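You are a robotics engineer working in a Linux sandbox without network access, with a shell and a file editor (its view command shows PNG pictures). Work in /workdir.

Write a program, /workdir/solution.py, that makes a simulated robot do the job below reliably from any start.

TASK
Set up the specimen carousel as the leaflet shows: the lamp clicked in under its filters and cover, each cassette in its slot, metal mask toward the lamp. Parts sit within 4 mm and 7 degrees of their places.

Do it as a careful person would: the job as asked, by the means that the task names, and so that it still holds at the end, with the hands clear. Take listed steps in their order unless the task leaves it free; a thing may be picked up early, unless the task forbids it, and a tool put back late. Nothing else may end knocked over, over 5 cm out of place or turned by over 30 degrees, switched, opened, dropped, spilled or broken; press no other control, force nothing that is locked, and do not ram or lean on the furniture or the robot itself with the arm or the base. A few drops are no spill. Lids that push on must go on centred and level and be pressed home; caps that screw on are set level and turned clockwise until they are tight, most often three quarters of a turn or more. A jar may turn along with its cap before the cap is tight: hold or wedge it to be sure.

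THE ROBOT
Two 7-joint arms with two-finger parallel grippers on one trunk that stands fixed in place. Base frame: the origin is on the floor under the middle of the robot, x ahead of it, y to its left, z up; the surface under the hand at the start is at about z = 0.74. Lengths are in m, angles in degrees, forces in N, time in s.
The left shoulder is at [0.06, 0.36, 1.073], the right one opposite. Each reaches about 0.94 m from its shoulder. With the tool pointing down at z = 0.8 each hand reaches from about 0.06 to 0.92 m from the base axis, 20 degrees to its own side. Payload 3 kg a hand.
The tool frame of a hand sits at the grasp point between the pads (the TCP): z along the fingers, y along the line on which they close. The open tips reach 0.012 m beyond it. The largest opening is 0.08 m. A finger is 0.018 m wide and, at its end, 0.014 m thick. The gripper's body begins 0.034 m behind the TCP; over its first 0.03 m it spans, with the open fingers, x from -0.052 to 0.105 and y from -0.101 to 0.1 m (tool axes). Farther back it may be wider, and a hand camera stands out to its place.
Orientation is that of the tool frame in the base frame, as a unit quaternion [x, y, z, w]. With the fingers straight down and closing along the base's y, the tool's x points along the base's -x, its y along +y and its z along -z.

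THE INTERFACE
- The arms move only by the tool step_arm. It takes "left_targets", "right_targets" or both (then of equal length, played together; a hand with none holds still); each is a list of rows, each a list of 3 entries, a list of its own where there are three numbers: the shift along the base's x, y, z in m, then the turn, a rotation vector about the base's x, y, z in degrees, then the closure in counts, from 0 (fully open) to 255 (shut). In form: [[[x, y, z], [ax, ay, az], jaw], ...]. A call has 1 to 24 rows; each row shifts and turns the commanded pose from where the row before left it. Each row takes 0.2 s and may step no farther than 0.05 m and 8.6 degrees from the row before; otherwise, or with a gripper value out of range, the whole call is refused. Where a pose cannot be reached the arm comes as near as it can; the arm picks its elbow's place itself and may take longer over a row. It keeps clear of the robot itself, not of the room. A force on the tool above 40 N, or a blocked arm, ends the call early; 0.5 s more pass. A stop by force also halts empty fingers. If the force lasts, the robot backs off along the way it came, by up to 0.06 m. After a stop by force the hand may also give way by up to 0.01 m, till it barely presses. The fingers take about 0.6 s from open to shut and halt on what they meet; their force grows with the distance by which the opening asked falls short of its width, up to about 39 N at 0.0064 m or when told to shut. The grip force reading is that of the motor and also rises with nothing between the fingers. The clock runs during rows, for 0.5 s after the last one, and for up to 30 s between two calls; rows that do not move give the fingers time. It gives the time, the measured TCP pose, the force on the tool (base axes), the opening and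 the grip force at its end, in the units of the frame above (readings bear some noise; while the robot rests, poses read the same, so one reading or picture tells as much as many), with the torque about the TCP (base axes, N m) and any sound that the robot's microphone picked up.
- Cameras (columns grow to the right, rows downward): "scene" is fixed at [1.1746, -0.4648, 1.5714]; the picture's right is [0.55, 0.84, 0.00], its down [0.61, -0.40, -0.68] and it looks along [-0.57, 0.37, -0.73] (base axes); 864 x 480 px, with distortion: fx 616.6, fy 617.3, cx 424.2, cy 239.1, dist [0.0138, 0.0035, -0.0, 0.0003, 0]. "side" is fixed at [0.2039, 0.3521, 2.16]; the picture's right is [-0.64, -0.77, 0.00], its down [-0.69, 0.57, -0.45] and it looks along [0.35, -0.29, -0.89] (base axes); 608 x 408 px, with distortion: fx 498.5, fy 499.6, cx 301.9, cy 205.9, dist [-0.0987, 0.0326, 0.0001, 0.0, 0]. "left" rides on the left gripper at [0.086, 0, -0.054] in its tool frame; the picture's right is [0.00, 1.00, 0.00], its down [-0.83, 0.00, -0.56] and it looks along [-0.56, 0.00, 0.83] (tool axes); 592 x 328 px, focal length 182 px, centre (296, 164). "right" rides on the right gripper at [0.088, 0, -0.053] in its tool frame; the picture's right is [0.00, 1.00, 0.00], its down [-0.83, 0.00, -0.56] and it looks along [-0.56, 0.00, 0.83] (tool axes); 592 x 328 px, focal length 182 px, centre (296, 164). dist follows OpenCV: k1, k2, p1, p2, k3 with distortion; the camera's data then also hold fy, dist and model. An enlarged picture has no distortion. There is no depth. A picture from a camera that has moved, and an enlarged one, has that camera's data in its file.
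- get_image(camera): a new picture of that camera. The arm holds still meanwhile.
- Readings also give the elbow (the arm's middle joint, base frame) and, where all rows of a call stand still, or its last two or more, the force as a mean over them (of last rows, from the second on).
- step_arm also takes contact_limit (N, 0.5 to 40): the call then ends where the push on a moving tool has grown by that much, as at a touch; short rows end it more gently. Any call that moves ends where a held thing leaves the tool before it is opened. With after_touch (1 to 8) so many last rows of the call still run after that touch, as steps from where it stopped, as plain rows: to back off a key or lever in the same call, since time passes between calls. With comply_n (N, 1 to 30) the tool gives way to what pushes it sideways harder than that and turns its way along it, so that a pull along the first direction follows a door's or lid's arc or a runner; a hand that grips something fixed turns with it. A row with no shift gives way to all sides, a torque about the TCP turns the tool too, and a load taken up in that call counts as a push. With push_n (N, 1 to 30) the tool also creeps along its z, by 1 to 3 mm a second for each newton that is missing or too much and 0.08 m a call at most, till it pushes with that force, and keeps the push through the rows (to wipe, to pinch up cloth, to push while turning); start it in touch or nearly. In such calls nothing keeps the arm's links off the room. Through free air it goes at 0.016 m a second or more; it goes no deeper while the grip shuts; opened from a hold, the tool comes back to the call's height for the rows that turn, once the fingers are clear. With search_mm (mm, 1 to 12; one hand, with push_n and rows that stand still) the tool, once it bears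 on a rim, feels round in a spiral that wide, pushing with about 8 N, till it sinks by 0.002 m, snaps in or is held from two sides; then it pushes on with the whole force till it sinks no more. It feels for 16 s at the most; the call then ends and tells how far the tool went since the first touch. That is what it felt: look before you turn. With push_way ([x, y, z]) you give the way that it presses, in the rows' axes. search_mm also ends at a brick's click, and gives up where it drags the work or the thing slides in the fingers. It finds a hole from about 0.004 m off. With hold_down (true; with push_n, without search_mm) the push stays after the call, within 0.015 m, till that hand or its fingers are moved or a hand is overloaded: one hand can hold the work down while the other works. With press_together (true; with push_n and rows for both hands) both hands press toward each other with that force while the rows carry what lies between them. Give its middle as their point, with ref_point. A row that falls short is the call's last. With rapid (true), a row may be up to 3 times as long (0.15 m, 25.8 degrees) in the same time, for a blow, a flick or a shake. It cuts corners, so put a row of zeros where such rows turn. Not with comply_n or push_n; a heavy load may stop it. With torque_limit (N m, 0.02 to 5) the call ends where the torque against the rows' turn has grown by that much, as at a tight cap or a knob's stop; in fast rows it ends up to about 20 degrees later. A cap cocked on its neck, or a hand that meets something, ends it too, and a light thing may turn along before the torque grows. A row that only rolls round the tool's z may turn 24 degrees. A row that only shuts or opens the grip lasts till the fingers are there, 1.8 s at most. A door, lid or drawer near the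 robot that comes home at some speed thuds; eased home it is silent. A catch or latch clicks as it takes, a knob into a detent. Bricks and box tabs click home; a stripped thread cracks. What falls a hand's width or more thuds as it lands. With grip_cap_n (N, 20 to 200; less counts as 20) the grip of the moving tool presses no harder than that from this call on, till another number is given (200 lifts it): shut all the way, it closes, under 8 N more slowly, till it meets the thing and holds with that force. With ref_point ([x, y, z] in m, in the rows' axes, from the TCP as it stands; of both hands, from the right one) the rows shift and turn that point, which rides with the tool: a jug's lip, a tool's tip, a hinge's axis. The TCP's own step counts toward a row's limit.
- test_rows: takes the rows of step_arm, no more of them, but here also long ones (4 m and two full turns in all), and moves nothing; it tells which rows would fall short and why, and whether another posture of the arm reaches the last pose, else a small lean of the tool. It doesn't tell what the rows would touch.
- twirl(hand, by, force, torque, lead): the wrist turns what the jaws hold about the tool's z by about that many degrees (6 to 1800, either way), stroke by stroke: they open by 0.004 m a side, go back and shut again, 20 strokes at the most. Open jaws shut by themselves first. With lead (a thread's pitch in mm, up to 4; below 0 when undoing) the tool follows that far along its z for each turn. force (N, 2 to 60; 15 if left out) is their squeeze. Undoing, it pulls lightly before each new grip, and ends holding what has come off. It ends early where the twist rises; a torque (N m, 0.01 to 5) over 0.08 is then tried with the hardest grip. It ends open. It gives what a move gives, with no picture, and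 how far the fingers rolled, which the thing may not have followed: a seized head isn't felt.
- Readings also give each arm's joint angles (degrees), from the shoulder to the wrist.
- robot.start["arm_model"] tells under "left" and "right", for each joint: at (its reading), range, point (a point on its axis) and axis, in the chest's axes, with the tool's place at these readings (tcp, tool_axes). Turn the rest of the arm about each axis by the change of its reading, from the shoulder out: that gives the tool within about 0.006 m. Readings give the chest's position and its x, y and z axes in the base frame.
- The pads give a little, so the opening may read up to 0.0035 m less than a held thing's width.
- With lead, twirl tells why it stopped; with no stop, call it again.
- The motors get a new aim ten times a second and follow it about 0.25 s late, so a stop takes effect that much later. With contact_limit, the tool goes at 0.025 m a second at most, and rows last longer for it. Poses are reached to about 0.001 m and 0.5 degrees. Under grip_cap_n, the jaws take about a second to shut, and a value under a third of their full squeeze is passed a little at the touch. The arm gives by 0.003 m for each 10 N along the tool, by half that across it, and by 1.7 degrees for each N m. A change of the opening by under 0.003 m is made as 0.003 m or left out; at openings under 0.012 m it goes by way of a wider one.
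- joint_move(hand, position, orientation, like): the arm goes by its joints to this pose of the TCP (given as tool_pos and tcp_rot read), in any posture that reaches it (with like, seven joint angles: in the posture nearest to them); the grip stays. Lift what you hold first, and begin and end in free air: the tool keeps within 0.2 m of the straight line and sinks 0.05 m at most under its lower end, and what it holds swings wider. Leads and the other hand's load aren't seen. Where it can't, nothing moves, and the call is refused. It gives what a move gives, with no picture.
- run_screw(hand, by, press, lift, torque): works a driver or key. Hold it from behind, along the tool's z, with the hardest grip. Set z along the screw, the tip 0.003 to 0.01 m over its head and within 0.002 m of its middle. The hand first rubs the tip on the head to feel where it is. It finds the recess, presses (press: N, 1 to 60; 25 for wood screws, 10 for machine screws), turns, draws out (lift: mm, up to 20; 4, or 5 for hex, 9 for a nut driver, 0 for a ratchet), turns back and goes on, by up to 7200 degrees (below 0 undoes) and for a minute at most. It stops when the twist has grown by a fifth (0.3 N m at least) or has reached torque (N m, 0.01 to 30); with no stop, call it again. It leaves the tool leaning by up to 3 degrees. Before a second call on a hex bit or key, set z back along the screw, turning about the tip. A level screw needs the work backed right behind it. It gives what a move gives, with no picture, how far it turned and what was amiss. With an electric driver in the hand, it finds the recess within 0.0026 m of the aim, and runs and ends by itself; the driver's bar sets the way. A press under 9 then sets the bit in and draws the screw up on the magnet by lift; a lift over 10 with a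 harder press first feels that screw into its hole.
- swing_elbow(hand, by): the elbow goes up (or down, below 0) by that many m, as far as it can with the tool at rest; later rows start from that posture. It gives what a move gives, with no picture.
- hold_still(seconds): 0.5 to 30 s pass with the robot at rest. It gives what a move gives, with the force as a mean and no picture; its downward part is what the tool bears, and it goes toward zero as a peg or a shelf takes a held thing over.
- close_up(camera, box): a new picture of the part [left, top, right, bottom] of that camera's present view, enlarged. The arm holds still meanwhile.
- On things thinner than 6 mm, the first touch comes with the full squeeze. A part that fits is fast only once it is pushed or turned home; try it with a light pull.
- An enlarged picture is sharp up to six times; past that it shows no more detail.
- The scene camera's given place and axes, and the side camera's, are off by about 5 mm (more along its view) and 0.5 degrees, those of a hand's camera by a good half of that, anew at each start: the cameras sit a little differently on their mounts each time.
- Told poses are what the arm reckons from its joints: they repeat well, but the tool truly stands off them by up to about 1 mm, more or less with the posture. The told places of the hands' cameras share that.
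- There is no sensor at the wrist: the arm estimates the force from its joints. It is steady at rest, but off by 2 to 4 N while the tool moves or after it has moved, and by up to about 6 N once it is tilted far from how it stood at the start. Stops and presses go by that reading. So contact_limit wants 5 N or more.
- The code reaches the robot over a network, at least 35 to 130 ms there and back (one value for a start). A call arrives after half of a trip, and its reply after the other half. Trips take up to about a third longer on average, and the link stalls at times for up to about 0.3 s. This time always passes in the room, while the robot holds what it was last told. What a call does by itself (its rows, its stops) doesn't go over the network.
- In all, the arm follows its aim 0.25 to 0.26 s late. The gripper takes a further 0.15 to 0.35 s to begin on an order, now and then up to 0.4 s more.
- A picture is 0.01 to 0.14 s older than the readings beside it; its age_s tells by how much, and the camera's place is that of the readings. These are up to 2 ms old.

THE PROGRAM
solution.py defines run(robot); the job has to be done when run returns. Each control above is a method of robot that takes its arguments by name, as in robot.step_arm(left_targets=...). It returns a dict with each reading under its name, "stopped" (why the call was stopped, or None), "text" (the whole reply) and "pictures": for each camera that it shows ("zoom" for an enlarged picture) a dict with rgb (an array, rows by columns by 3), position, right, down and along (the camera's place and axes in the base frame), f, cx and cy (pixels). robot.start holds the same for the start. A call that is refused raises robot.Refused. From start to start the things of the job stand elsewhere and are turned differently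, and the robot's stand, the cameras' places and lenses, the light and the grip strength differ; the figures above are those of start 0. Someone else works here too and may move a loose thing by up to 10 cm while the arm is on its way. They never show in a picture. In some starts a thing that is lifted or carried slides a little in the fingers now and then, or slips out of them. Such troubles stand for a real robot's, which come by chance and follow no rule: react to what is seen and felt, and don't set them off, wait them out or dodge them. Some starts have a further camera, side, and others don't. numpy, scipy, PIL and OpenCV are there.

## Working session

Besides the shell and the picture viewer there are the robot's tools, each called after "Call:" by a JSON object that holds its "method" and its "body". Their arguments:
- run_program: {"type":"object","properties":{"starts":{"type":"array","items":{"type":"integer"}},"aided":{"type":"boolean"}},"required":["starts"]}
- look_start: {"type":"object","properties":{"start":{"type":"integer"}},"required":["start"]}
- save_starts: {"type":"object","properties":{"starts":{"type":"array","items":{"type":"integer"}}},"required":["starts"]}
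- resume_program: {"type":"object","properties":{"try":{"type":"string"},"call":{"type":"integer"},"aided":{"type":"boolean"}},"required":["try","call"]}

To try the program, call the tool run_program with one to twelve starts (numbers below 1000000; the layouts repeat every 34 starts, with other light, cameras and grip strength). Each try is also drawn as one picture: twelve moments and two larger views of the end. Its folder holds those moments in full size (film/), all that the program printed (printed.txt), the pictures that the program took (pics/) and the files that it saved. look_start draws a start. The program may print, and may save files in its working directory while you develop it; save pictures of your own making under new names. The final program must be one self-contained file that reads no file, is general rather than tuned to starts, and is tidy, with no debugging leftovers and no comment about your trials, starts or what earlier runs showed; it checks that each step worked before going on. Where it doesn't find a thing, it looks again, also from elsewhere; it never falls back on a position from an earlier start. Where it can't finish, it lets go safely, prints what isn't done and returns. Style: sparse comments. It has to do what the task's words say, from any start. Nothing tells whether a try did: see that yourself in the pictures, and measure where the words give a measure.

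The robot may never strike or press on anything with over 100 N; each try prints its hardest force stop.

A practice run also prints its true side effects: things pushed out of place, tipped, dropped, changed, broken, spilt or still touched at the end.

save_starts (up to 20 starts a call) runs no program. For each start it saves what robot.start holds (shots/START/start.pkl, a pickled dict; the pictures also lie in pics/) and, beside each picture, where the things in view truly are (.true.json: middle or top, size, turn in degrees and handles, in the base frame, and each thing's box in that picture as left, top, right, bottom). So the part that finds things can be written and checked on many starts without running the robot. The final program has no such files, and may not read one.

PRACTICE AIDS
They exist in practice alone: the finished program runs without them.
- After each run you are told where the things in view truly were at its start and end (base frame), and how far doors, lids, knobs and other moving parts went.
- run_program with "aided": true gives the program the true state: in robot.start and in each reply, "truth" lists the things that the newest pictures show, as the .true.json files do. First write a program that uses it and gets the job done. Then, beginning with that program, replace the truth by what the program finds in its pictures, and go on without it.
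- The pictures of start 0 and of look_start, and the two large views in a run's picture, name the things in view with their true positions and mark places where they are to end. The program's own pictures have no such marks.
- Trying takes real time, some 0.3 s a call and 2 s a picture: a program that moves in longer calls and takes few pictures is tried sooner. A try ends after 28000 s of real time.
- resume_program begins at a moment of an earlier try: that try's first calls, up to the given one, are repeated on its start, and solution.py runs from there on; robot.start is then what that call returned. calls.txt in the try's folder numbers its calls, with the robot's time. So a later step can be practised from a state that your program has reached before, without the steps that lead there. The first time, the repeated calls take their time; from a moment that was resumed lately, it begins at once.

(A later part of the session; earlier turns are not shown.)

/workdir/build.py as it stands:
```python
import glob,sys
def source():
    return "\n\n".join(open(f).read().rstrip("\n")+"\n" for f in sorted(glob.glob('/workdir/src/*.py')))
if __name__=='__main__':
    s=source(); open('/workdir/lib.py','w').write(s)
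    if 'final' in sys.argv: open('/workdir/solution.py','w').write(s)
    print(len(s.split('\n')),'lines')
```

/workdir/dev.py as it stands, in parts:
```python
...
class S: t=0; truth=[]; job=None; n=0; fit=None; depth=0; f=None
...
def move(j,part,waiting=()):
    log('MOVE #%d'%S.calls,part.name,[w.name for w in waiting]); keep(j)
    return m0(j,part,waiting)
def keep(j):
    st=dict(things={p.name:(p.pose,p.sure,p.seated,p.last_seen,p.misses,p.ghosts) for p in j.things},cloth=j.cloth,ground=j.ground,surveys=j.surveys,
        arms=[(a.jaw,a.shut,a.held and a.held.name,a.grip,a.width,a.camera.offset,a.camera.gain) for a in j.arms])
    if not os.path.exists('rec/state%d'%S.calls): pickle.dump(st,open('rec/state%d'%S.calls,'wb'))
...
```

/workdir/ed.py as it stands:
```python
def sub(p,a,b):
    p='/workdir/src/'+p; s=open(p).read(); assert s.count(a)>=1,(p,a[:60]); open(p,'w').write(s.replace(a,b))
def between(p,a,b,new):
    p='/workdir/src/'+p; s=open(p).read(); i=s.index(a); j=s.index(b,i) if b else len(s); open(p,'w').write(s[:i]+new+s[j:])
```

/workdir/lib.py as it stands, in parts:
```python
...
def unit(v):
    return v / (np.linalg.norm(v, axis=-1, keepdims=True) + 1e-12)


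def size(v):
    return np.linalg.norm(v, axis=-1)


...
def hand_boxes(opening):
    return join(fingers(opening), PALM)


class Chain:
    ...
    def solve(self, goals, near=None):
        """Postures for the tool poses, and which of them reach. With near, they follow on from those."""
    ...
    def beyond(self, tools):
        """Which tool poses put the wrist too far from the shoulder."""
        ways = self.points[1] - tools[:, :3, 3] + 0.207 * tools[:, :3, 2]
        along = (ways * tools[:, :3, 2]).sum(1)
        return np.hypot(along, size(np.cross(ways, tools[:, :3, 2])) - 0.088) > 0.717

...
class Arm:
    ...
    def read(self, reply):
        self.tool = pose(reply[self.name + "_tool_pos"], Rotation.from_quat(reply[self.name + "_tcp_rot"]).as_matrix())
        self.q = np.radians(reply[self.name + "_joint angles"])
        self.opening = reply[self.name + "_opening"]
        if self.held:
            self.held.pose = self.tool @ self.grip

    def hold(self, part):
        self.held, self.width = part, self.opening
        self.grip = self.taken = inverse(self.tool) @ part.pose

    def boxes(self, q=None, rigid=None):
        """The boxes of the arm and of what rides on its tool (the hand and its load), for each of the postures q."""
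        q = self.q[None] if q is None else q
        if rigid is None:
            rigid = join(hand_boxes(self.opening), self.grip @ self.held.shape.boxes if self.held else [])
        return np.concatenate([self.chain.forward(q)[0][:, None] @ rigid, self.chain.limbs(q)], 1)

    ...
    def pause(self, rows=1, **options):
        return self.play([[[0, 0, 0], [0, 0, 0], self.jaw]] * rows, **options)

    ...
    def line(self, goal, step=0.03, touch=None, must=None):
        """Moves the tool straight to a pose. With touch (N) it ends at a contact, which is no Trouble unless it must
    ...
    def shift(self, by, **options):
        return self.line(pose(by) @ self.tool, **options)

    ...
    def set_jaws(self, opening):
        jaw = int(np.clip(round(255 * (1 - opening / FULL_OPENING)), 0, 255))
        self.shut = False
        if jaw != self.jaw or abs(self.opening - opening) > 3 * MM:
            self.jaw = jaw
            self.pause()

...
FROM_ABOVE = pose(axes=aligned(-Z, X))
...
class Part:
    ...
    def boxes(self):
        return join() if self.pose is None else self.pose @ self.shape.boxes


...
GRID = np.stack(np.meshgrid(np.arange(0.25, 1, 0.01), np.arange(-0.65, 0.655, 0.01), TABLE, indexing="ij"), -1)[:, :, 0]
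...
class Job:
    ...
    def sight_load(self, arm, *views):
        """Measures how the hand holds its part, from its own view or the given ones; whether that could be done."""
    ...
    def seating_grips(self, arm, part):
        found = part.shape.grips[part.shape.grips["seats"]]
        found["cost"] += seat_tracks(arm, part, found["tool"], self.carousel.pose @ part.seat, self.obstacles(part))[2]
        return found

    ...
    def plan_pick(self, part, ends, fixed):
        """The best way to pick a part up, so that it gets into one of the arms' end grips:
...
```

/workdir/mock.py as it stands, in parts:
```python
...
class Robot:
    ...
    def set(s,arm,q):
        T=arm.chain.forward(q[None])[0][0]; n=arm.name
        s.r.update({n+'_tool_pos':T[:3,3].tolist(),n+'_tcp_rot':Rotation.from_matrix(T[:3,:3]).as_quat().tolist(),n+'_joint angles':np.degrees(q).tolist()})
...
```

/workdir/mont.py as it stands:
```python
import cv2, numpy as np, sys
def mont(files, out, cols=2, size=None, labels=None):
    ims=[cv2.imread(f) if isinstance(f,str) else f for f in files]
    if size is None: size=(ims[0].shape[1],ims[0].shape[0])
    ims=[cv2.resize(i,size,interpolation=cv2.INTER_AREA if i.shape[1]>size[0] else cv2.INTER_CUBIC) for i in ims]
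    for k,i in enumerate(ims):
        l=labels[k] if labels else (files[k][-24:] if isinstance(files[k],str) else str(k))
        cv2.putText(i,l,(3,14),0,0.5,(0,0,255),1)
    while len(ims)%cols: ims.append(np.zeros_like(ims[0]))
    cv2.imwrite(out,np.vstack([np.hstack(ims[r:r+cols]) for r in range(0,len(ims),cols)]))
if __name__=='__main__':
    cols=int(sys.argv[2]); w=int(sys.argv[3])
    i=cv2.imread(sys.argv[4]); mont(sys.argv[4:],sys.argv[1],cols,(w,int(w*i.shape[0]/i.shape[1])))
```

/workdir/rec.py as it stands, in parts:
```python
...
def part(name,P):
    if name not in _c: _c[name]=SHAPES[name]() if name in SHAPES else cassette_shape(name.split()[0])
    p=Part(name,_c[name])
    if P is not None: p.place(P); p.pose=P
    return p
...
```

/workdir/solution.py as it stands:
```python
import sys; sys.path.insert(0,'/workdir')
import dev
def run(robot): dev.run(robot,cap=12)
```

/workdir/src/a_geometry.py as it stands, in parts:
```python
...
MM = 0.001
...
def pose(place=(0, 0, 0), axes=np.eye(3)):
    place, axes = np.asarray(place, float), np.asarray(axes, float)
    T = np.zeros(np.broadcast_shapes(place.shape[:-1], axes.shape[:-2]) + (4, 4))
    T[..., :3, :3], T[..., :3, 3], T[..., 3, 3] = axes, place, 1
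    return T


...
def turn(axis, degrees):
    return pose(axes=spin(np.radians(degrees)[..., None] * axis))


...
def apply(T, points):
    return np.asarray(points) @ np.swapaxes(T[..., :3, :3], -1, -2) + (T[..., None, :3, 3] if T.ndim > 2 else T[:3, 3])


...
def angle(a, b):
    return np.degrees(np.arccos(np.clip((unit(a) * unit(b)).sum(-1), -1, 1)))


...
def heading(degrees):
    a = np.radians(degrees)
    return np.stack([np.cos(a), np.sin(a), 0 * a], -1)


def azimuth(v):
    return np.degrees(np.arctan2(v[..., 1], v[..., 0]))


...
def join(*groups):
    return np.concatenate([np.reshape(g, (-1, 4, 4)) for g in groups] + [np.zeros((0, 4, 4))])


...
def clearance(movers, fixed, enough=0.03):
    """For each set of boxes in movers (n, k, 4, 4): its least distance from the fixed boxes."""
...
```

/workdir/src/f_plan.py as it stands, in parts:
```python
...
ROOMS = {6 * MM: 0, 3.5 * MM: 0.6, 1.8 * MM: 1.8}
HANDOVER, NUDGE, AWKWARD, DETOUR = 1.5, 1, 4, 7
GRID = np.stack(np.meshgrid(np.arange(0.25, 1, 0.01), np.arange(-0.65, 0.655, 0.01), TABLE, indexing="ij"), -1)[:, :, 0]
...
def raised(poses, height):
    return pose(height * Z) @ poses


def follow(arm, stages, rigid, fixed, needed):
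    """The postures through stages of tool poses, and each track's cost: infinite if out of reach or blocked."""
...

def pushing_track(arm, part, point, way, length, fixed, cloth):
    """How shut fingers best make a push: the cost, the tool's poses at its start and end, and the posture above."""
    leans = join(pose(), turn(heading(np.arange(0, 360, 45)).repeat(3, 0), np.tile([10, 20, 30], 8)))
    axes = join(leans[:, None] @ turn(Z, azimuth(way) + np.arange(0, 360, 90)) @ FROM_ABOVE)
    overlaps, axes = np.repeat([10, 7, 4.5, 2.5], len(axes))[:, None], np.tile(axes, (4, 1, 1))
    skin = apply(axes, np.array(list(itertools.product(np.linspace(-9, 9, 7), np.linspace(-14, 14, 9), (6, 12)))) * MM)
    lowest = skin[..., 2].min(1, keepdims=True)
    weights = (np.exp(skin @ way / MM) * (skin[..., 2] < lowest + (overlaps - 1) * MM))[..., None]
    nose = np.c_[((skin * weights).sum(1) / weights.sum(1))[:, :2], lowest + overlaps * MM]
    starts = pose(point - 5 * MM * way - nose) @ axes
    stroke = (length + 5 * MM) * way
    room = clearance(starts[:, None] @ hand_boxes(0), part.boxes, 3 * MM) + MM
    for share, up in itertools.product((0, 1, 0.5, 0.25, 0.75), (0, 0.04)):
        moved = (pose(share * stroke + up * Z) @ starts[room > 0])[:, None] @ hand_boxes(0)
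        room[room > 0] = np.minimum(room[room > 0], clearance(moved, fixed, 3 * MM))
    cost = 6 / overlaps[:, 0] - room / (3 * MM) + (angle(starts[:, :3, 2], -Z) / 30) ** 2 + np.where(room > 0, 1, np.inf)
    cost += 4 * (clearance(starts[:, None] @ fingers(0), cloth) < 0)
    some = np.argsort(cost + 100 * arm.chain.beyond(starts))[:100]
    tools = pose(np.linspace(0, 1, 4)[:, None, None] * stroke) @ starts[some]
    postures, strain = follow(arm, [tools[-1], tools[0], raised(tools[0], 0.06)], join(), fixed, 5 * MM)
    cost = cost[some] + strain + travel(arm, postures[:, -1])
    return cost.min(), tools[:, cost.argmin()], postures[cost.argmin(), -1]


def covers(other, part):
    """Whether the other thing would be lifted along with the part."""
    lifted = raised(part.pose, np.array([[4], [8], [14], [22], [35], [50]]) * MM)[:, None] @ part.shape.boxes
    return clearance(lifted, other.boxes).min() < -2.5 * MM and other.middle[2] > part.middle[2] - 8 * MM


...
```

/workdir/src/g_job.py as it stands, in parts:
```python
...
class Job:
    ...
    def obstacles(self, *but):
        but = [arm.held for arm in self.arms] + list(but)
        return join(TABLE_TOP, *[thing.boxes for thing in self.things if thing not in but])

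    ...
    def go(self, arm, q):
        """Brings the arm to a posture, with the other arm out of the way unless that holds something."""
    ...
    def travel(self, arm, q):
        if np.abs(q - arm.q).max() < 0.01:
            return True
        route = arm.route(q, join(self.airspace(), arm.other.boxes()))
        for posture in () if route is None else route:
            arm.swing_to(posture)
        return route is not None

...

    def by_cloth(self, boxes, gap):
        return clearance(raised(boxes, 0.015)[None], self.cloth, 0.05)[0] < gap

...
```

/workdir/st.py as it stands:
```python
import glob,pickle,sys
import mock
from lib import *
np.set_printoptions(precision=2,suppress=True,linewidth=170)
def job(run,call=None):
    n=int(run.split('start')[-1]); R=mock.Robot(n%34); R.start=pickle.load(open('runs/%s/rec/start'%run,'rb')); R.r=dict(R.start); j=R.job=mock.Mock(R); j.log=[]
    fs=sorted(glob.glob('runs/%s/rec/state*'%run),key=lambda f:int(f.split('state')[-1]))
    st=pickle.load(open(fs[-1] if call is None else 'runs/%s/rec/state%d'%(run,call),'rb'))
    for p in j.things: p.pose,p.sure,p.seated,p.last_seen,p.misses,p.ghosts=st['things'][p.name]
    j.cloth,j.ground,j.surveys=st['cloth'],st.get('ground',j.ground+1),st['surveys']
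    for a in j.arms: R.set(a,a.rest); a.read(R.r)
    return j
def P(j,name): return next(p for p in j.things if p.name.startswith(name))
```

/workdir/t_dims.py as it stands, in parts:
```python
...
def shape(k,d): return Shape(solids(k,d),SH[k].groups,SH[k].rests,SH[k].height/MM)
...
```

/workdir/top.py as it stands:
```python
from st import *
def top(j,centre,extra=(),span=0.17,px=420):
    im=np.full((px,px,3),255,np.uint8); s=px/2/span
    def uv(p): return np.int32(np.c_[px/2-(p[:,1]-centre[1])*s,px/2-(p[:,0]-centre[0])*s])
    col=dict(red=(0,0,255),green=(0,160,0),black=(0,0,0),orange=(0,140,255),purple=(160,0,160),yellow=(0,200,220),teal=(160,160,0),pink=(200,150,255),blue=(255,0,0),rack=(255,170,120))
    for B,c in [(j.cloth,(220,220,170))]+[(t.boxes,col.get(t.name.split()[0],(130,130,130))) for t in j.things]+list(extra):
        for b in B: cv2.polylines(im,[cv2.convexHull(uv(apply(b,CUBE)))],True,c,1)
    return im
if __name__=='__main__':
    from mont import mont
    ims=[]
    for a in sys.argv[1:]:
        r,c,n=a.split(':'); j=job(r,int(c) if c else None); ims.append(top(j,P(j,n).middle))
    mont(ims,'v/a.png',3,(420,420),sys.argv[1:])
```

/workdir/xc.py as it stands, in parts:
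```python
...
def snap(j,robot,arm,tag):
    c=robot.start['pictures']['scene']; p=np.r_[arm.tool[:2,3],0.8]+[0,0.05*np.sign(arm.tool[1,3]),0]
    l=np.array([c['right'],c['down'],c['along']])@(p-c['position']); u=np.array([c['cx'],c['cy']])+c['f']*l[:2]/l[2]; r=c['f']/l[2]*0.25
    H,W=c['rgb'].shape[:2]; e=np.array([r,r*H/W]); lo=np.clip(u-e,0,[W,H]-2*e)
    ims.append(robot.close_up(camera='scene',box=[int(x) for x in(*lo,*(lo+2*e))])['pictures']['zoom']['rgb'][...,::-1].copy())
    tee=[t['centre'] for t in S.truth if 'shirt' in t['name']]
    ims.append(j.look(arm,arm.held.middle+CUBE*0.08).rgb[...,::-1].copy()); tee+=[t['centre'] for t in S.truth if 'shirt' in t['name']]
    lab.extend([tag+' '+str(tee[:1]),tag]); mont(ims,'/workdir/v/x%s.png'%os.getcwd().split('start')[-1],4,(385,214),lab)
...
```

View /workdir/v/b.png

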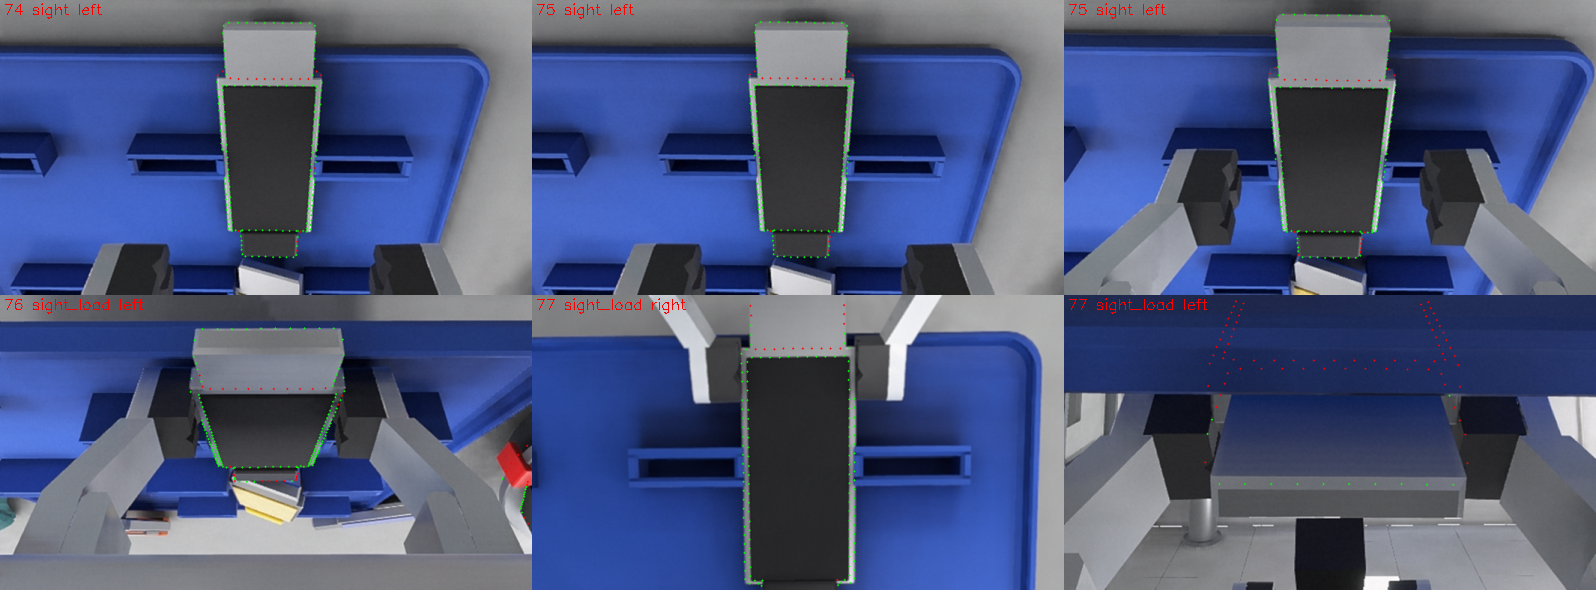

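```bash
cd /workdir && grep -l "trails_cloth True" runs/*/log.txt | while read f; do echo $f $(grep -c "trails_cloth True" $f); done; cat xc.py | head -30 | cut -c1-200; cat src/d_camera.py | sed -n 1,125p
```

```text
runs/020_start13/log.txt 1
runs/020_start15/log.txt 1
runs/020_start17/log.txt 1
runs/020_start2/log.txt 7
runs/020_start26/log.txt 1
runs/020_start7/log.txt 3
runs/022_start10/log.txt 1
runs/022_start11/log.txt 1
runs/022_start13/log.txt 2
runs/022_start17/log.txt 1
runs/023_start20/log.txt 1
runs/023_start22/log.txt 2
runs/023_start24/log.txt 1
runs/023_start28/log.txt 2
runs/023_start31/log.txt 1
# cloth experiments
import dev
from dev import *
from mont import mont
def prepare(j,robot):
    j.begin()
    y=next(p for p in j.cassettes if p.name.startswith('yellow'))
    l0=Job.lift_out
    def lift(j,arm):
        if arm.held is y: keep(j); print('state',S.calls); raise Enough
        l0(j,arm)
    Job.lift_out=lift
    j.install(y)
ims=[];lab=[]
def snap(j,robot,arm,tag):
    c=robot.start['pictures']['scene']; p=np.r_[arm.tool[:2,3],0.8]+[0,0.05*np.sign(arm.tool[1,3]),0]
    l=np.array([c['right'],c['down'],c['along']])@(p-c['position']); u=np.array([c['cx'],c['cy']])+c['f']*l[:2]/l[2]; r=c['f']/l[2]*0.25
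    H,W=c['rgb'].shape[:2]; e=np.array([r,r*H/W]); lo=np.clip(u-e,0,[W,H]-2*e)
    ims.append(robot.close_up(camera='scene',box=[int(x) for x in(*lo,*(lo+2*e))])['pictures']['zoom']['rgb'][...,::-1].copy())
    tee=[t['centre'] for t in S.truth if 'shirt' in t['name']]
    ims.append(j.look(arm,arm.held.middle+CUBE*0.08).rgb[...,::-1].copy()); tee+=[t['centre'] for t in S.truth if 'shirt' in t['name']]
    lab.extend([tag+' '+str(tee[:1]),tag]); mont(ims,'/workdir/v/x%s.png'%os.getcwd().split('start')[-1],4,(385,214),lab)
def tilt(arm,deg):
    p=arm.held; end=apply(p.pose,0.112*Z); axis=unit(np.cross(Z,p.pose[:3,2]))
    R=pose(end)@turn(axis,np.linspace(0,deg,int(deg/4)+2))@pose(-end)
    arm.through(R@arm.tool)
def e1(j,robot):
    arm=[a for a in j.arms if a.held][0]; p=arm.held; arm.pause()
    snap(j,robot,arm,'start')
    arm.shift(0.004*Z); tilt(arm,45); snap(j,robot,arm,'tilt')
# ---------------------------------------------------------------- pictures

def picture_pose(picture):
    return pose(picture["position"], aligned(picture["along"], picture["right"]))


def colour_codes(rgb):
    level = np.minimum(rgb, 255).astype(np.int32) >> 2
    return level[..., 0] << 12 | level[..., 1] << 6 | level[..., 2]


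class View:
    """A pinhole picture of things about `distance` away, with the boxes of the robot that stood in it."""

    def __init__(self, rgb, told, f, centre, camera, blockers, distance):
        self.rgb, self.told, self.f, self.centre = rgb, told, f, np.asarray(centre)
        self.camera, self.blockers = camera, blockers
        self.shrink = min(1, distance / f / (1.1 * MM))
        self.maps, self.codes = {}, None

    @property
    def pose(self):
        return self.told @ self.camera.offset

    @property
    def eye(self):
        return self.pose[:3, 3]

    def project(self, points):
        local = (points - self.eye) @ self.pose[:3, :3]
        return self.centre + self.f * local[..., :2] / np.maximum(local[..., 2:], 1e-3)

    def holds(self, pixels, border=2):
        return ((pixels > border) & (pixels < np.array(self.rgb.shape[1::-1]) - 1 - border)).all(-1)

    def rays(self, pixels):
        return np.c_[(pixels - self.centre) / self.f, np.ones(len(pixels))] @ self.pose[:3, :3].T

    def colours(self, pixels):
        u, v = np.float32(pixels[..., 0]), np.float32(pixels[..., 1])
        return cv2.remap(self.rgb, u, v, cv2.INTER_LINEAR, borderMode=cv2.BORDER_REPLICATE) * self.camera.gain

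    def paint_map(self, paint):
        """Where a paint shows, softened and at about a millimetre a pixel."""
        if self.codes is None:
            small = cv2.resize(self.rgb, None, fx=self.shrink, fy=self.shrink, interpolation=cv2.INTER_AREA)
            self.codes = colour_codes(small * np.float32(self.camera.gain))
        if paint.startswith("no "):
            return 255 - self.paint_map(paint[3:])
        if paint not in self.maps:
            match = MATCH[PAINT[paint]][self.codes]
            if paint == "white":
                light = np.uint8((self.codes >> 12) * 4)
                proud = cv2.morphologyEx(light, cv2.MORPH_TOPHAT, np.ones((27, 27)))
                usual = np.median(np.r_[light[match > 0.8], 150])
                match = match * np.clip((proud - 14.0) / 22, 0, 1) * np.clip(2.5 * light / usual - 2, 0.55, 1)
            if paint in ("metal", "white"):
                match = cv2.dilate(match, np.ones((3, 3)))
            self.maps[paint] = np.uint8(255 * cv2.GaussianBlur(match, (0, 0), 1.2))
        return self.maps[paint]

    def cover(self, boxes):
        """Which pixels of the paint maps these boxes take up."""
        mask = np.zeros(self.paint_map("metal").shape, np.uint8)
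        for corners in apply(boxes, CUBE):
            if ((corners - self.eye) @ self.pose[:3, 2]).min() > 0.01:
                pixels = np.clip((self.project(corners) + 0.5) * self.shrink - 0.5, -2e4, 2e4)
                cv2.fillConvexPoly(mask, cv2.convexHull(np.int32(np.round(pixels))), 1)
        return mask > 0


class Camera:
    """A hand camera. Its told pose is put right by offset, and its colours by gain."""

    def __init__(self, robot, name, arm):
        self.robot, self.name, self.arm = robot, name, arm
        first = robot.start["pictures"][name]
        self.mount = inverse(arm.tool) @ picture_pose(first)
        self.f, self.centre = first["f"], np.array([first["cx"], first["cy"]])
        self.extent = np.array(first["rgb"].shape[1::-1])
        self.offset, self.gain = np.eye(4), np.ones(3)

    def enlarge(self, corner, width):
        extent = np.round(self.extent * np.clip(width / self.extent[0], 1 / 6, 1))
        corner = np.clip(np.round(corner), 0, self.extent - extent)
        frame = [int(v) for v in (*corner, *(corner + extent))]
        return self.robot.close_up(camera=self.name, box=frame)["pictures"]["zoom"]

    def shoot(self, points, blockers):
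        """An enlarged view that holds the points."""
        local = apply(inverse(self.arm.tool @ self.mount), points)
        pixels = np.clip(self.centre + self.f * local[:, :2] / np.maximum(local[:, 2:], 0.02), 0, self.extent)
        share = np.clip((np.ptp(pixels, axis=0) / self.extent).max() * 1.1 + 0.03, 1 / 6, 1)
        tile = self.enlarge((pixels.min(0) + pixels.max(0) - share * self.extent) / 2, share * self.extent[0])
        return View(tile["rgb"], picture_pose(tile), tile["f"], (tile["cx"] - 0.5, tile["cy"] - 0.5), self, blockers,
                    local[:, 2].mean())

    def panorama(self, blockers, zoom=3):
        """The part of the picture that the hand leaves free, pieced together from enlarged ones."""
        step = self.extent // zoom - 2
        whole = self.robot.get_image(camera=self.name)["pictures"][self.name]["rgb"]
        f, centre = zoom * self.f, zoom * self.centre - 0.5
        tiles = []
        for row, column in itertools.product(range(2), range(3)):
            left, top = corner = step * (column, row)
            tile = self.enlarge(corner - 1, self.extent[0] / zoom)
            scale = f / tile["f"]
            shift = centre - scale * np.array([tile["cx"] - 0.5, tile["cy"] - 0.5]) - corner * zoom
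            piece = cv2.warpAffine(tile["rgb"], np.c_[scale * np.eye(2), shift], (step * zoom).tolist(),
                                   flags=cv2.INTER_CUBIC, borderMode=cv2.BORDER_REPLICATE)
            exposure = whole[top:top + step[1], left:left + step[0]].mean((0, 1)) / piece.mean((0, 1))
            tiles.append(np.clip(piece * exposure, 0, 255).astype(np.uint8))
        rgb = np.vstack([np.hstack(tiles[:3]), np.hstack(tiles[3:])])
        return View(rgb, picture_pose(tile), f, centre, self, blockers, 0.42)

    def balance(self, views):
        """Sets the gain so that the table is grey."""
        if not views:
            return
        grid = np.array(list(itertools.product(np.arange(0.3, 0.9, 0.01), np.arange(-0.5, 0.5, 0.01), [TABLE])))
        self.gain = np.ones(3)
        seen = np.concatenate([v.colours(v.project(grid)[None])[0][v.holds(v.project(grid))] for v in views]) + 1
        tint = seen / seen.mean(1, keepdims=True)
        grey = np.median(tint[(np.ptp(tint, axis=1) < 0.4) & (seen.mean(1) > 70)], 0)
        self.gain = 1 / grey
```

```bash
cd /workdir && python3 mont.py v/a.png 6 260 $(ls runs/02[023]_*/rec/trail*True.png | grep -v start2/ ) $(ls runs/020_start2/rec/trail*True.png | head -3); ls runs/02[023]_*/rec/trail*True.png | grep -v start2/ | sed 's/runs.//; s/rec.trail//; s/_True.png//' | tr '\n' ' '
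```

```text
020_start13/244 020_start15/418 020_start17/498 020_start26/201 020_start7/559 020_start7/565 020_start7/571 022_start10/1117 022_start11/426 022_start13/261 022_start13/341 022_start17/734 023_start20/958 023_start22/238 023_start22/623 023_start24/338 023_start28/283 023_start28/525 023_start31/398 
```

View /workdir/v/a.png

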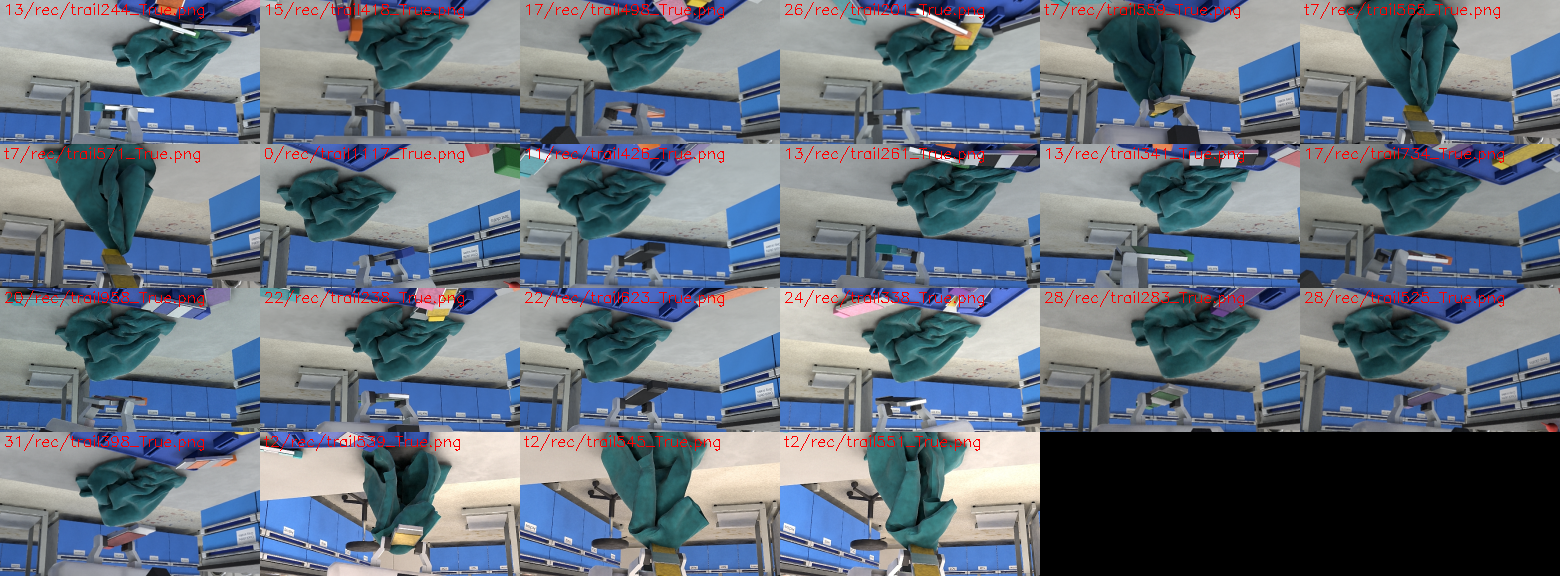

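```bash
cd /workdir && cat > e1.py <<'E'
from ed import *
sub('f_plan.py','''def covers(other, part):''','''def pinning_track(arm, points, fixed):
    """How shut fingers best press down on one of the points, of which the first are preferred:
    the tool's pose there and the posture above; or None."""
    axes = leaning(0, (15, 30, 45))
    skin = apply(axes, FINGERTIPS)
    lowest = skin[np.arange(len(axes)), skin[..., 2].argmin(1)] * (0.5, 0.5, 1)
    tools = join(pose(points[:, None] - lowest) @ axes) if len(points) else join()
    cost = np.repeat(np.linspace(0, 3, len(points)), len(axes)) + (angle(tools[:, :3, 2], -Z) / 40) ** 2
    for up, needed in ((6 * MM, 4 * MM), (0.03, 8 * MM), (0.07, 8 * MM)):
        some = np.flatnonzero(np.isfinite(cost) & ~arm.chain.beyond(tools))
        cost[some[clearance(raised(tools[some], up)[:, None] @ hand_boxes(0), fixed, 0.01) < needed]] = np.inf
    cost[arm.chain.beyond(tools)] = np.inf
    some = np.argsort(cost)[:200]
    postures, strain = follow(arm, [tools[some], raised(tools[some], 0.07)], join(), fixed, 8 * MM)
    cost = cost[some] + strain + travel(arm, postures[:, -1])
    return (tools[some[cost.argmin()]], postures[cost.argmin(), -1]) if np.isfinite(cost).any() else None


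def covers(other, part):''')
sub('f_plan.py','''def pushing_track(arm, part, point, way, length, fixed, cloth):''','''def leaning(towards, by):
    """The tool's axes when it points down, or leans by these angles to any side."""
    leans = join(pose(), turn(heading(np.arange(0, 360, 45)).repeat(len(by), 0), np.tile(by, 8)))
    return join(leans[:, None] @ turn(Z, towards + np.arange(0, 360, 90)) @ FROM_ABOVE)


def pushing_track(arm, part, point, way, length, fixed, cloth):''')
sub('f_plan.py','''    leans = join(pose(), turn(heading(np.arange(0, 360, 45)).repeat(3, 0), np.tile([10, 20, 30], 8)))
    axes = join(leans[:, None] @ turn(Z, azimuth(way) + np.arange(0, 360, 90)) @ FROM_ABOVE)
''','''    axes = leaning(azimuth(way), (10, 20, 30))
''')
sub('f_plan.py','''apply(axes, np.array(list(itertools.product(np.linspace(-9, 9, 7), np.linspace(-14, 14, 9), (6, 12)))) * MM)''','apply(axes, FINGERTIPS)')
sub('f_plan.py','''HANDOVER, NUDGE''','''FINGERTIPS = np.array(list(itertools.product(np.linspace(-9, 9, 7), np.linspace(-14, 14, 9), (6, 12)))) * MM
HANDOVER, NUDGE''')
sub('g_job.py','''    def by_cloth(self, boxes, gap):''','''    def pin(self, arm, points, path):
        """Holds a thing down at one of the points, clear of the other hand's path; whether that could be done."""
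        puller = arm.other
        postures = puller.chain.solve(path, puller.q)[0]
        plan = pinning_track(arm, points, join(self.obstacles(), join(*puller.boxes(postures))))
        if not plan:
            return False
        tool, posture = plan
        arm.set_jaws(0)
        self.go(arm, posture)
        arm.line(raised(tool, 0.02), touch=10)
        arm.line(raised(tool, -4 * MM), step=0.004, touch=8)
        arm.pause(8, push_n=15, push_way=[0, 0, -1], hold_down=True)
        return True

    def by_cloth(self, boxes, gap):''')
E
python3 e1.py; python3 build.py; grep -n "MOVE.*yellow" runs/020_start2/log.txt runs/020_start7/log.txt; grep -n -B6 -A1 "trails_cloth True" runs/020_start2/log.txt | head -12 | cut -c1-200;  grep -n -B6 -A1 "trails_cloth True" runs/020_start7/log.txt | head -9| cut -c1-200; grep -n "def clearance" -A32 src/a_geometry.py; grep -n "^def join" -A6 src/a_geometry.py; grep -n "^def pose" -A12 src/a_geometry.py
```

```text
2205 lines
runs/020_start2/log.txt:192: 646.8 MOVE #522 yellow cassette []
runs/020_start2/log.txt:214: 781.0 MOVE #596 yellow cassette ['carousel']
runs/020_start2/log.txt:218: 795.1 MOVE #603 yellow cassette []
runs/020_start2/log.txt:225: 813.4 MOVE #614 yellow cassette []
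runs/020_start2/log.txt:230: 825.0 MOVE #622 yellow cassette []
runs/020_start2/log.txt:238: 883.0 MOVE #666 yellow cassette []
runs/020_start2/log.txt:243: 893.5 MOVE #673 yellow cassette []
runs/020_start2/log.txt:248: 906.4 MOVE #682 yellow cassette []
runs/020_start2/log.txt:255: 955.6 MOVE #726 yellow cassette []
runs/020_start7/log.txt:192: 594.6 MOVE #518 yellow cassette []
runs/020_start7/log.txt:193: 594.6 MOVE #518 blue cassette ['yellow cassette']
192- 646.8 MOVE #522 yellow cassette []
193- 655.5   96 sight yellow s0.63 q0.52/0.52 n186 moved 1.0 0.6 err [0.  1.  0.9] tilt 88.4/88 yaw -0.2 
194- 655.5   close_on #527 left yellow cassette cost 1.2 w 38 open 50 tip [ 3.5  0.  77. ] z [10.  0. -0.]
195- 659.6   97 sight yellow s0.73 q0.53/0.50 n372 moved 0.1 0.9 err [-0.   0.9  0.8] tilt 88.6/88 yaw -0.3 
196- 663.9     grasp left 37.0/37.5 True
197- 663.9     way_out [ 0.  0. 20.] [ 14.4 -33.    0. ]
198: 674.5     trails_cloth True
199: 685.5     trails_cloth True
200: 695.9     trails_cloth True
201: 705.3     trails_cloth True
202: 714.5     trails_cloth True
203: 724.0     trails_cloth True
202- 625.9   put_down True
203- 631.6   102 sight yellow s0.69 q0.70/0.70 n171 moved 1.2 179.9 err [-0.1 -0.4  1. ] tilt 89.5/90 yaw 0.1 
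204- 631.6   close_on #546 right yellow cassette cost 0.7 w 38 open 50 tip [ 3.4  0.  50.9] z [9.7 0.  2.6]
205- 636.9   103 sight yellow s0.79 q0.72/0.67 n352 moved 0.3 0.7 err [-0.1 -0.3  1.3] tilt 89.1/90 yaw 0.1 
206- 640.7     grasp right 37.5/37.5 True
207- 640.7     way_out [0. 0. 8.] [-8.6  8.3  0. ]
208: 649.5     trails_cloth True
209: 660.0     trails_cloth True
210: 669.4     trails_cloth True
126:def clearance(movers, fixed, enough=0.03):
127-    """For each set of boxes in movers (n, k, 4, 4): its least distance from the fixed boxes."""
128-    least = np.full(len(movers), enough, float)
129-    span = np.abs(movers[..., :3, :3]).sum(-1) + enough
130-    low, high = movers[..., :3, 3] - span, movers[..., :3, 3] + span
131-    span = np.abs(fixed[:, :3, :3]).sum(-1)
132-    lows, highs = fixed[:, :3, 3] - span, fixed[:, :3, 3] + span
133-    near = (low.min(0, initial=9)[:, None] < highs) & (high.max(0, initial=-9)[:, None] > lows)
134-    k, m = np.nonzero(near.all(-1))
135-    n, pair = np.nonzero(((low[:, k] < highs[m]) & (high[:, k] > lows[m])).all(-1))
136-    np.minimum.at(least, n, gaps(movers[n, k[pair]], fixed[m[pair]]))
137-    return least
138-
139-
140-def hidden(eye, points, boxes, slack=0.7 * MM):
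141-    """Which points have a box between them and the eye."""
142-    if not len(boxes) or not len(points):
143-        return np.zeros(len(points), bool)
144-    back = np.linalg.inv(boxes)
145-    start = apply(back, eye[None])
146-    way = apply(back, points) - start
147-    way = np.where(np.abs(way) < 1e-9, 1e-9, way)
148-    a, b = (-1 - start) / way, (1 - start) / way
149-    enter, leave = np.minimum(a, b).max(2), np.maximum(a, b).min(2)
150-    length = size(points - eye)
151-    return ((enter > 0) & ((np.minimum(leave, 1) - enter) * length > slack)).any(0)
106:def join(*groups):
107-    return np.concatenate([np.reshape(g, (-1, 4, 4)) for g in groups] + [np.zeros((0, 4, 4))])
108-
109-
110-def gaps(A, B):
111-    """Separating-axis distance of the boxes A[i] and B[i]; below zero they overlap."""
112-    ha, hb = np.linalg.norm(A[:, :3, :3], axis=1), np.linalg.norm(B[:, :3, :3], axis=1)
34:def pose(place=(0, 0, 0), axes=np.eye(3)):
35-    place, axes = np.asarray(place, float), np.asarray(axes, float)
36-    T = np.zeros(np.broadcast_shapes(place.shape[:-1], axes.shape[:-2]) + (4, 4))
37-    T[..., :3, :3], T[..., :3, 3], T[..., 3, 3] = axes, place, 1
38-    return T
39-
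40-
41-def spin(vector):
42-    vector = np.asarray(vector, float)
43-    return Rotation.from_rotvec(vector.reshape(-1, 3)).as_matrix().reshape(vector.shape + (3,))
44-
45-
46-def turn(axis, degrees):
```

```bash
cd /workdir && cat > xp2.py <<'E'
# pin experiments
import dev
from dev import *
from xc import snap
def forces(j): r=j.arms[0].pause() if False else None
def job(j,robot):
    n=int(os.getcwd().split('start')[-1]); y=next(p for p in j.cassettes if p.name.startswith('black' if n==31 else 'yellow'))
    l0=Job.lift_out
    def lift(j,arm):
        if arm.held is not y: return l0(j,arm)
        keep(j); print('state',S.calls); pull(j,robot); raise Enough
    Job.lift_out=lift
    j.move(y)
def pull(j,robot):
    n=int(os.getcwd().split('start')[-1]); arm=[a for a in j.arms if a.held][0]; part=arm.held; lay=part.pose
    snap(j,robot,arm,'start')
    if n==31:
        pts=apply(j.rack.pose,np.array(list(itertools.product(range(-100,101,20),range(-110,111,20),[5])))*MM)
        pts=pts[np.argsort(size(pts-(part.middle+j.rack.middle)/2))][:70]; ways=np.array([[0,0,0],[0,0,0.015],[0,0,0.03],[0,0,0.07]])
    else:
        heap=np.average(j.cloth[:,:3,3],0,j.cloth[:,1,1])
        near,far=sorted(apply(lay,np.outer([0,part.shape.height],Z)),key=lambda e:size(e-heap))
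        pts=GRID[cv2.erode(np.uint8(j.ground[0]>0.5),np.ones((3,3)))>0]; pts=pts[np.argsort(size(pts-near))][:160:2]
        away=unit((far-near)*(1,1,0)); ways=np.array([0*Z,0.035*Z+0.02*away,0.06*Z+0.06*away,0.09*Z+0.1*away,0.12*Z+0.14*away,0.15*Z+0.18*away])
        print('near',near,'heap',heap)
    path=pose(ways)@arm.tool; t=time.time()
    print('pin',j.pin(arm.other,pts,path),arm.other.tool[:3,3]*1e3,angle(arm.other.tool[:3,2],-Z),time.time()-t)
    snap(j,robot,arm,'pinned')
    for k,T in enumerate(path[1:]):
        r=arm.line(T,step=0.004,touch=25); print(k,r['stopped'],np.array(r['left_ft_force']),np.array(r['right_ft_force'])); snap(j,robot,arm,'pull%d'%k)
    arm.other.shift(0.06*Z); snap(j,robot,arm,'end'); j.sight_load(arm)
E
cat > solution.py <<'E'
import sys; sys.path.insert(0,'/workdir')
import dev,xp2,os
def run(robot): dev.run(robot,state={31:('023_start31',435),2:('020_start2',522),7:('020_start7',518)}[int(os.getcwd().split('start')[-1])],job=xp2.job)
E
```

```text
(no output)
```

Call:
{"method": "resume_program", "body": {"try": "023_start31", "call": 435, "aided": true}}

```text
start 31: the program ran to its end; ended at 615 s after 39 calls; force stops 1, the hardest at 45 N; side effects: lc black is still touched; picture: runs/024_start31/film.png
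truly, at the start (base frame, m): specimen carousel middle [0.634, 0.087, 0.769], turned -5.0 degrees; panel cassette middle [0.598, -0.123, 0.754], turned 90.0 degrees; swatch cassette middle [0.641, -0.256, 0.753], turned -9.0 degrees; swatch cassette middle [0.604, -0.183, 0.766], turned -77.0 degrees; swatch cassette middle [0.72, -0.121, 0.757], turned 90.0 degrees; swatch cassette middle [0.742, -0.045, 0.756], turned 143.0 degrees; swatch cassette middle [0.788, -0.22, 0.761], turned -82.0 degrees; swatch cassette middle [0.812, -0.03, 0.754], turned -165.0 degrees; swatch cassette middle [0.625, -0.247, 0.764], turned 0.0 degrees; swatch cassette middle [0.475, -0.208, 0.746], turned 153.0 degrees; narrow filter middle [0.651, 0.305, 0.792], turned 45.0 degrees; wide filter middle [0.477, 0.329, 0.796], turned -120.0 degrees; lamp cover middle [0.744, 0.28, 0.759], turned 44.0 degrees; xenon lamp middle [0.715, 0.405, 0.791], turned -90.0 degrees; parts tray middle [0.685, -0.16, 0.75], turned -90.0 degrees; teal t-shirt middle [0.729, -0.396, 0.77], its own corners (two of the hem, then the upper outer ends) [[0.74, -0.428, 0.749], [0.747, -0.402, 0.741], [0.815, -0.338, 0.741], [0.629, -0.423, 0.742]], the middle of its top edge [0.712, -0.352, 0.742], 22% lying open
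truly, at the end (base frame, m): specimen carousel middle [0.712, 0.118, 0.769], turned -5.0 degrees; panel cassette middle [0.597, -0.123, 0.816], turned 90.0 degrees; swatch cassette middle [0.775, 0.076, 0.83], turned -125.0 degrees; swatch cassette middle [0.788, 0.127, 0.83], turned -85.0 degrees; swatch cassette middle [0.716, -0.123, 0.783], turned 84.0 degrees; swatch cassette middle [0.421, 0.03, 0.746], turned 150.0 degrees; swatch cassette middle [0.79, -0.222, 0.766], turned -83.0 degrees; swatch cassette middle [0.815, -0.028, 0.751], turned -164.0 degrees; swatch cassette middle [0.393, -0.119, 0.746], turned 34.0 degrees; swatch cassette middle [0.475, -0.208, 0.746], turned 153.0 degrees; narrow filter middle [0.713, 0.119, 0.829], turned 38.0 degrees; wide filter middle [0.713, 0.12, 0.831], turned 176.0 degrees; lamp cover middle [0.712, 0.12, 0.893], turned 31.0 degrees; xenon lamp middle [0.713, 0.12, 0.83], turned -103.0 degrees; parts tray middle [0.679, -0.161, 0.787], turned -90.0 degrees; teal t-shirt middle [0.729, -0.396, 0.77], its own corners (two of the hem, then the upper outer ends) [[0.74, -0.428, 0.749], [0.747, -0.402, 0.741], [0.815, -0.338, 0.741], [0.629, -0.423, 0.742]], the middle of its top edge [0.712, -0.352, 0.742], 22% lying open
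state 22
pin False [ 360.1 -500.  1160.1] 0.1145736487836425 2.0802907943725586
0 None [ 1.1  1.4 -6.6] [ 0.6 -0.4  1. ]
1 None [ 1.6  0.5 -4.9] [ 0.6 -0.4  1. ]
2 None [ 0.6  0.  -4.6] [ 0.7 -0.6  0.7]
```

Call:
{"method": "resume_program", "body": {"try": "020_start2", "call": 522, "aided": true}}

```text
start 2: the program ran to its end; ended at 659 s after 5 calls; force stops 0; side effects: none; picture: runs/025_start2/film.png
truly, at the start (base frame, m): specimen carousel middle [0.68, -0.092, 0.769], turned -167.0 degrees; panel cassette middle [0.494, 0.223, 0.76], turned 94.0 degrees; swatch cassette middle [0.657, 0.164, 0.756], turned 144.0 degrees; swatch cassette middle [0.756, 0.139, 0.754], turned -131.0 degrees; swatch cassette middle [0.526, 0.276, 0.756], turned 159.0 degrees; swatch cassette middle [0.484, 0.031, 0.746], turned -101.0 degrees; swatch cassette middle [0.55, 0.092, 0.753], turned 156.0 degrees; swatch cassette middle [0.628, 0.214, 0.765], turned 34.0 degrees; swatch cassette middle [0.645, 0.047, 0.758], turned 16.0 degrees; swatch cassette middle [0.791, 0.251, 0.75], turned 55.0 degrees; narrow filter middle [0.66, -0.315, 0.792], turned 52.0 degrees; wide filter middle [0.693, -0.407, 0.801], turned 88.0 degrees; lamp cover middle [0.547, -0.307, 0.759], turned 78.0 degrees; xenon lamp middle [0.588, -0.403, 0.791], turned 88.0 degrees; parts tray middle [0.615, 0.16, 0.75], turned 78.0 degrees; leaflet middle [0.364, -0.427, 0.873], turned 89.0 degrees
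truly, at the end (base frame, m): specimen carousel middle [0.68, -0.092, 0.769], turned -167.0 degrees; panel cassette middle [0.638, -0.031, 0.83], turned 33.0 degrees; swatch cassette middle [0.608, -0.072, 0.83], turned 73.0 degrees; swatch cassette middle [0.611, -0.124, 0.83], turned 113.0 degrees; swatch cassette middle [0.526, 0.276, 0.756], turned 159.0 degrees; swatch cassette middle [0.698, -0.168, 0.83], turned -166.0 degrees; swatch cassette middle [0.74, -0.139, 0.83], turned -127.0 degrees; swatch cassette middle [0.627, 0.215, 0.764], turned 34.0 degrees; swatch cassette middle [0.645, 0.047, 0.758], turned 16.0 degrees; swatch cassette middle [0.791, 0.251, 0.75], turned 55.0 degrees; narrow filter middle [0.68, -0.094, 0.829], turned 73.0 degrees; wide filter middle [0.68, -0.094, 0.831], turned 138.0 degrees; lamp cover middle [0.679, -0.094, 0.893], turned 131.0 degrees; xenon lamp middle [0.68, -0.094, 0.83], turned 108.0 degrees; teal t-shirt middle [0.571, 0.396, 0.771], its own corners (two of the hem, then the upper outer ends) [[0.56, 0.428, 0.749], [0.553, 0.402, 0.741], [0.486, 0.336, 0.741], [0.671, 0.423, 0.742]], the middle of its top edge [0.588, 0.352, 0.742], 22% lying open; parts tray middle [0.615, 0.16, 0.75], turned 78.0 degrees
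CRASH lf.shrink, fy=self.shrink, interpolation=cv2.INTER_AREA)
cv2.error: OpenCV(4.12.0) /io/opencv/modules/imgproc/src/resize.cpp:4211: error: (-215:Assertion failed) inv_scale_x > 0 in function 'resize'
```

```bash
cd /workdir && cut -c1-200 runs/025_start2/log.txt | tail -32; sed -n '518,530p' runs/020_start2/calls.txt | tr '\n' ' '; cat runs/025_start2/calls.txt | tail -7 | tr '\n' ' '
```

```text
         ~~~^^^^^^^^^
  File "/workdir/xp2.py", line 13, in job
    j.move(y)
    ~~~~~~^^^
  File "/workdir/dev.py", line 94, in move
    return m0(j,part,waiting)
  File "/workdir/lib.py", line 2121, in move
    self.pick(part, ends, list(waiting))
    ~~~~~~~~~^^^^^^^^^^^^^^^^^^^^^^^^^^^
  File "/workdir/lib.py", line 1852, in pick
    views = self.examine(arm, part, doubted)
  File "/workdir/lib.py", line 1775, in examine
    self.sight(part, views)
    ~~~~~~~~~~^^^^^^^^^^^^^
  File "/workdir/dev.py", line 44, in f
    try: r=f0(j,*a,**k); return r
           ~~^^^^^^^^^^
  File "/workdir/lib.py", line 1664, in sight
    finder = Finder(part.looks, views, self.known(part))
  File "/workdir/lib.py", line 1118, in __init__
    self.judge = Judge(shape, views, known)
                 ~~~~~^^^^^^^^^^^^^^^^^^^^^
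  File "/workdir/lib.py", line 916, in __init__
    covered = view.cover(join(view.blockers, *[part.boxes[part.shape.underlay:] for part in known]))
  File "/workdir/lib.py", line 829, in cover
    mask = np.zeros(self.paint_map("metal").shape, np.uint8)
                    ~~~~~~~~~~~~~~^^^^^^^^^
  File "/workdir/lib.py", line 811, in paint_map
    small = cv2.resize(self.rgb, None, fx=self.shrink, fy=self.shrink, interpolation=cv2.INTER_AREA)
cv2.error: OpenCV(4.12.0) /io/opencv/modules/imgproc/src/resize.cpp:4211: error: (-215:Assertion failed) inv_scale_x > 0 in function 'resize'


518 643.4 s step_arm 519 644.6 s step_arm 520 645.8 s step_arm 521 646.8 s step_arm 522 647.1 s close_up 523 650.3 s step_arm 524 653.1 s joint_move 525 655.5 s joint_move 526 655.6 s close_up 527 655.7 s close_up 528 659.6 s step_arm 529 659.7 s close_up 530 660.7 s step_arm 521 646.8 s step_arm 522 647.1 s close_up 523 653.5 s step_arm 524 656.3 s joint_move 525 658.7 s joint_move 526 658.8 s close_up 527 659.0 s close_up 
```

```bash
cd /workdir && cat > t1.py <<'E'
from st import *
import shutil
j=job('023_start31',435); part=P(j,'black'); arm=j.arms[0]
ends={a:j.seating_grips(a,part) for a in j.arms}; _,arm,grip,room,post=j.plan_pick(part,ends,j.obstacles(part)); print(arm.name,np.degrees(post[0]))
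R=arm.robot; R.set(arm,post[0]); arm.read(R.r); arm.opening=0.037; arm.hold(part)
pts=apply(j.rack.pose,np.array(list(itertools.product(range(-100,101,20),range(-110,111,20),[5])))*MM)
path=pose(np.array([[0,0,0],[0,0,0.015],[0,0,0.03],[0,0,0.07]]))@arm.tool
Q=arm.chain.solve(path,arm.q)[0]; fixed=join(j.obstacles(),join(*arm.boxes(Q)))
o=arm.other
for name,F in (('all',fixed),('noarm',j.obstacles())):
  for p in pts[::3]:
    r=pinning_track(o,p[None],F)
    if r: print(name,p*1e3,'%.0f'%angle(r[0][:3,2],-Z),end=' | ')
  print()
E
python3 t1.py | cut -c1-900; python3 top.py 023_start31:435:rack
```

```text
left [42.8  52.4   0.24 86.56  1.44 40.46 41.91]

noarm [575.19 -59.91 745.11] 15 | noarm [635.19 -59.81 745.12] 0 | noarm [575.22 -79.91 745.11] 15 | noarm [635.22 -79.81 745.12] 0 | noarm [575.25 -99.91 745.1 ] 15 | noarm [635.25 -99.81 745.12] 0 | noarm [ 575.28 -119.91  745.1 ] 15 | noarm [ 635.28 -119.81  745.11] 0 | noarm [ 575.31 -139.91  745.1 ] 15 | noarm [ 635.31 -139.81  745.11] 0 | noarm [ 575.34 -159.91  745.09] 15 | noarm [ 635.34 -159.81  745.11] 0 | noarm [ 575.37 -179.91  745.09] 15 | noarm [ 635.37 -179.81  745.1 ] 0 | noarm [ 575.41 -199.91  745.09] 15 | noarm [ 635.41 -199.81  745.1 ] 0 | noarm [ 695.41 -199.72  745.11] 15 | noarm [ 575.44 -219.91  745.08] 15 | noarm [ 635.44 -219.81  745.1 ] 0 | noarm [ 575.47 -239.91  745.08] 15 | noarm [ 635.47 -239.81  745.09] 0 | noarm [ 575.5  -259.91  745.08] 15 | noarm [ 635.5  -259.81  745.09] 0 | 
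```

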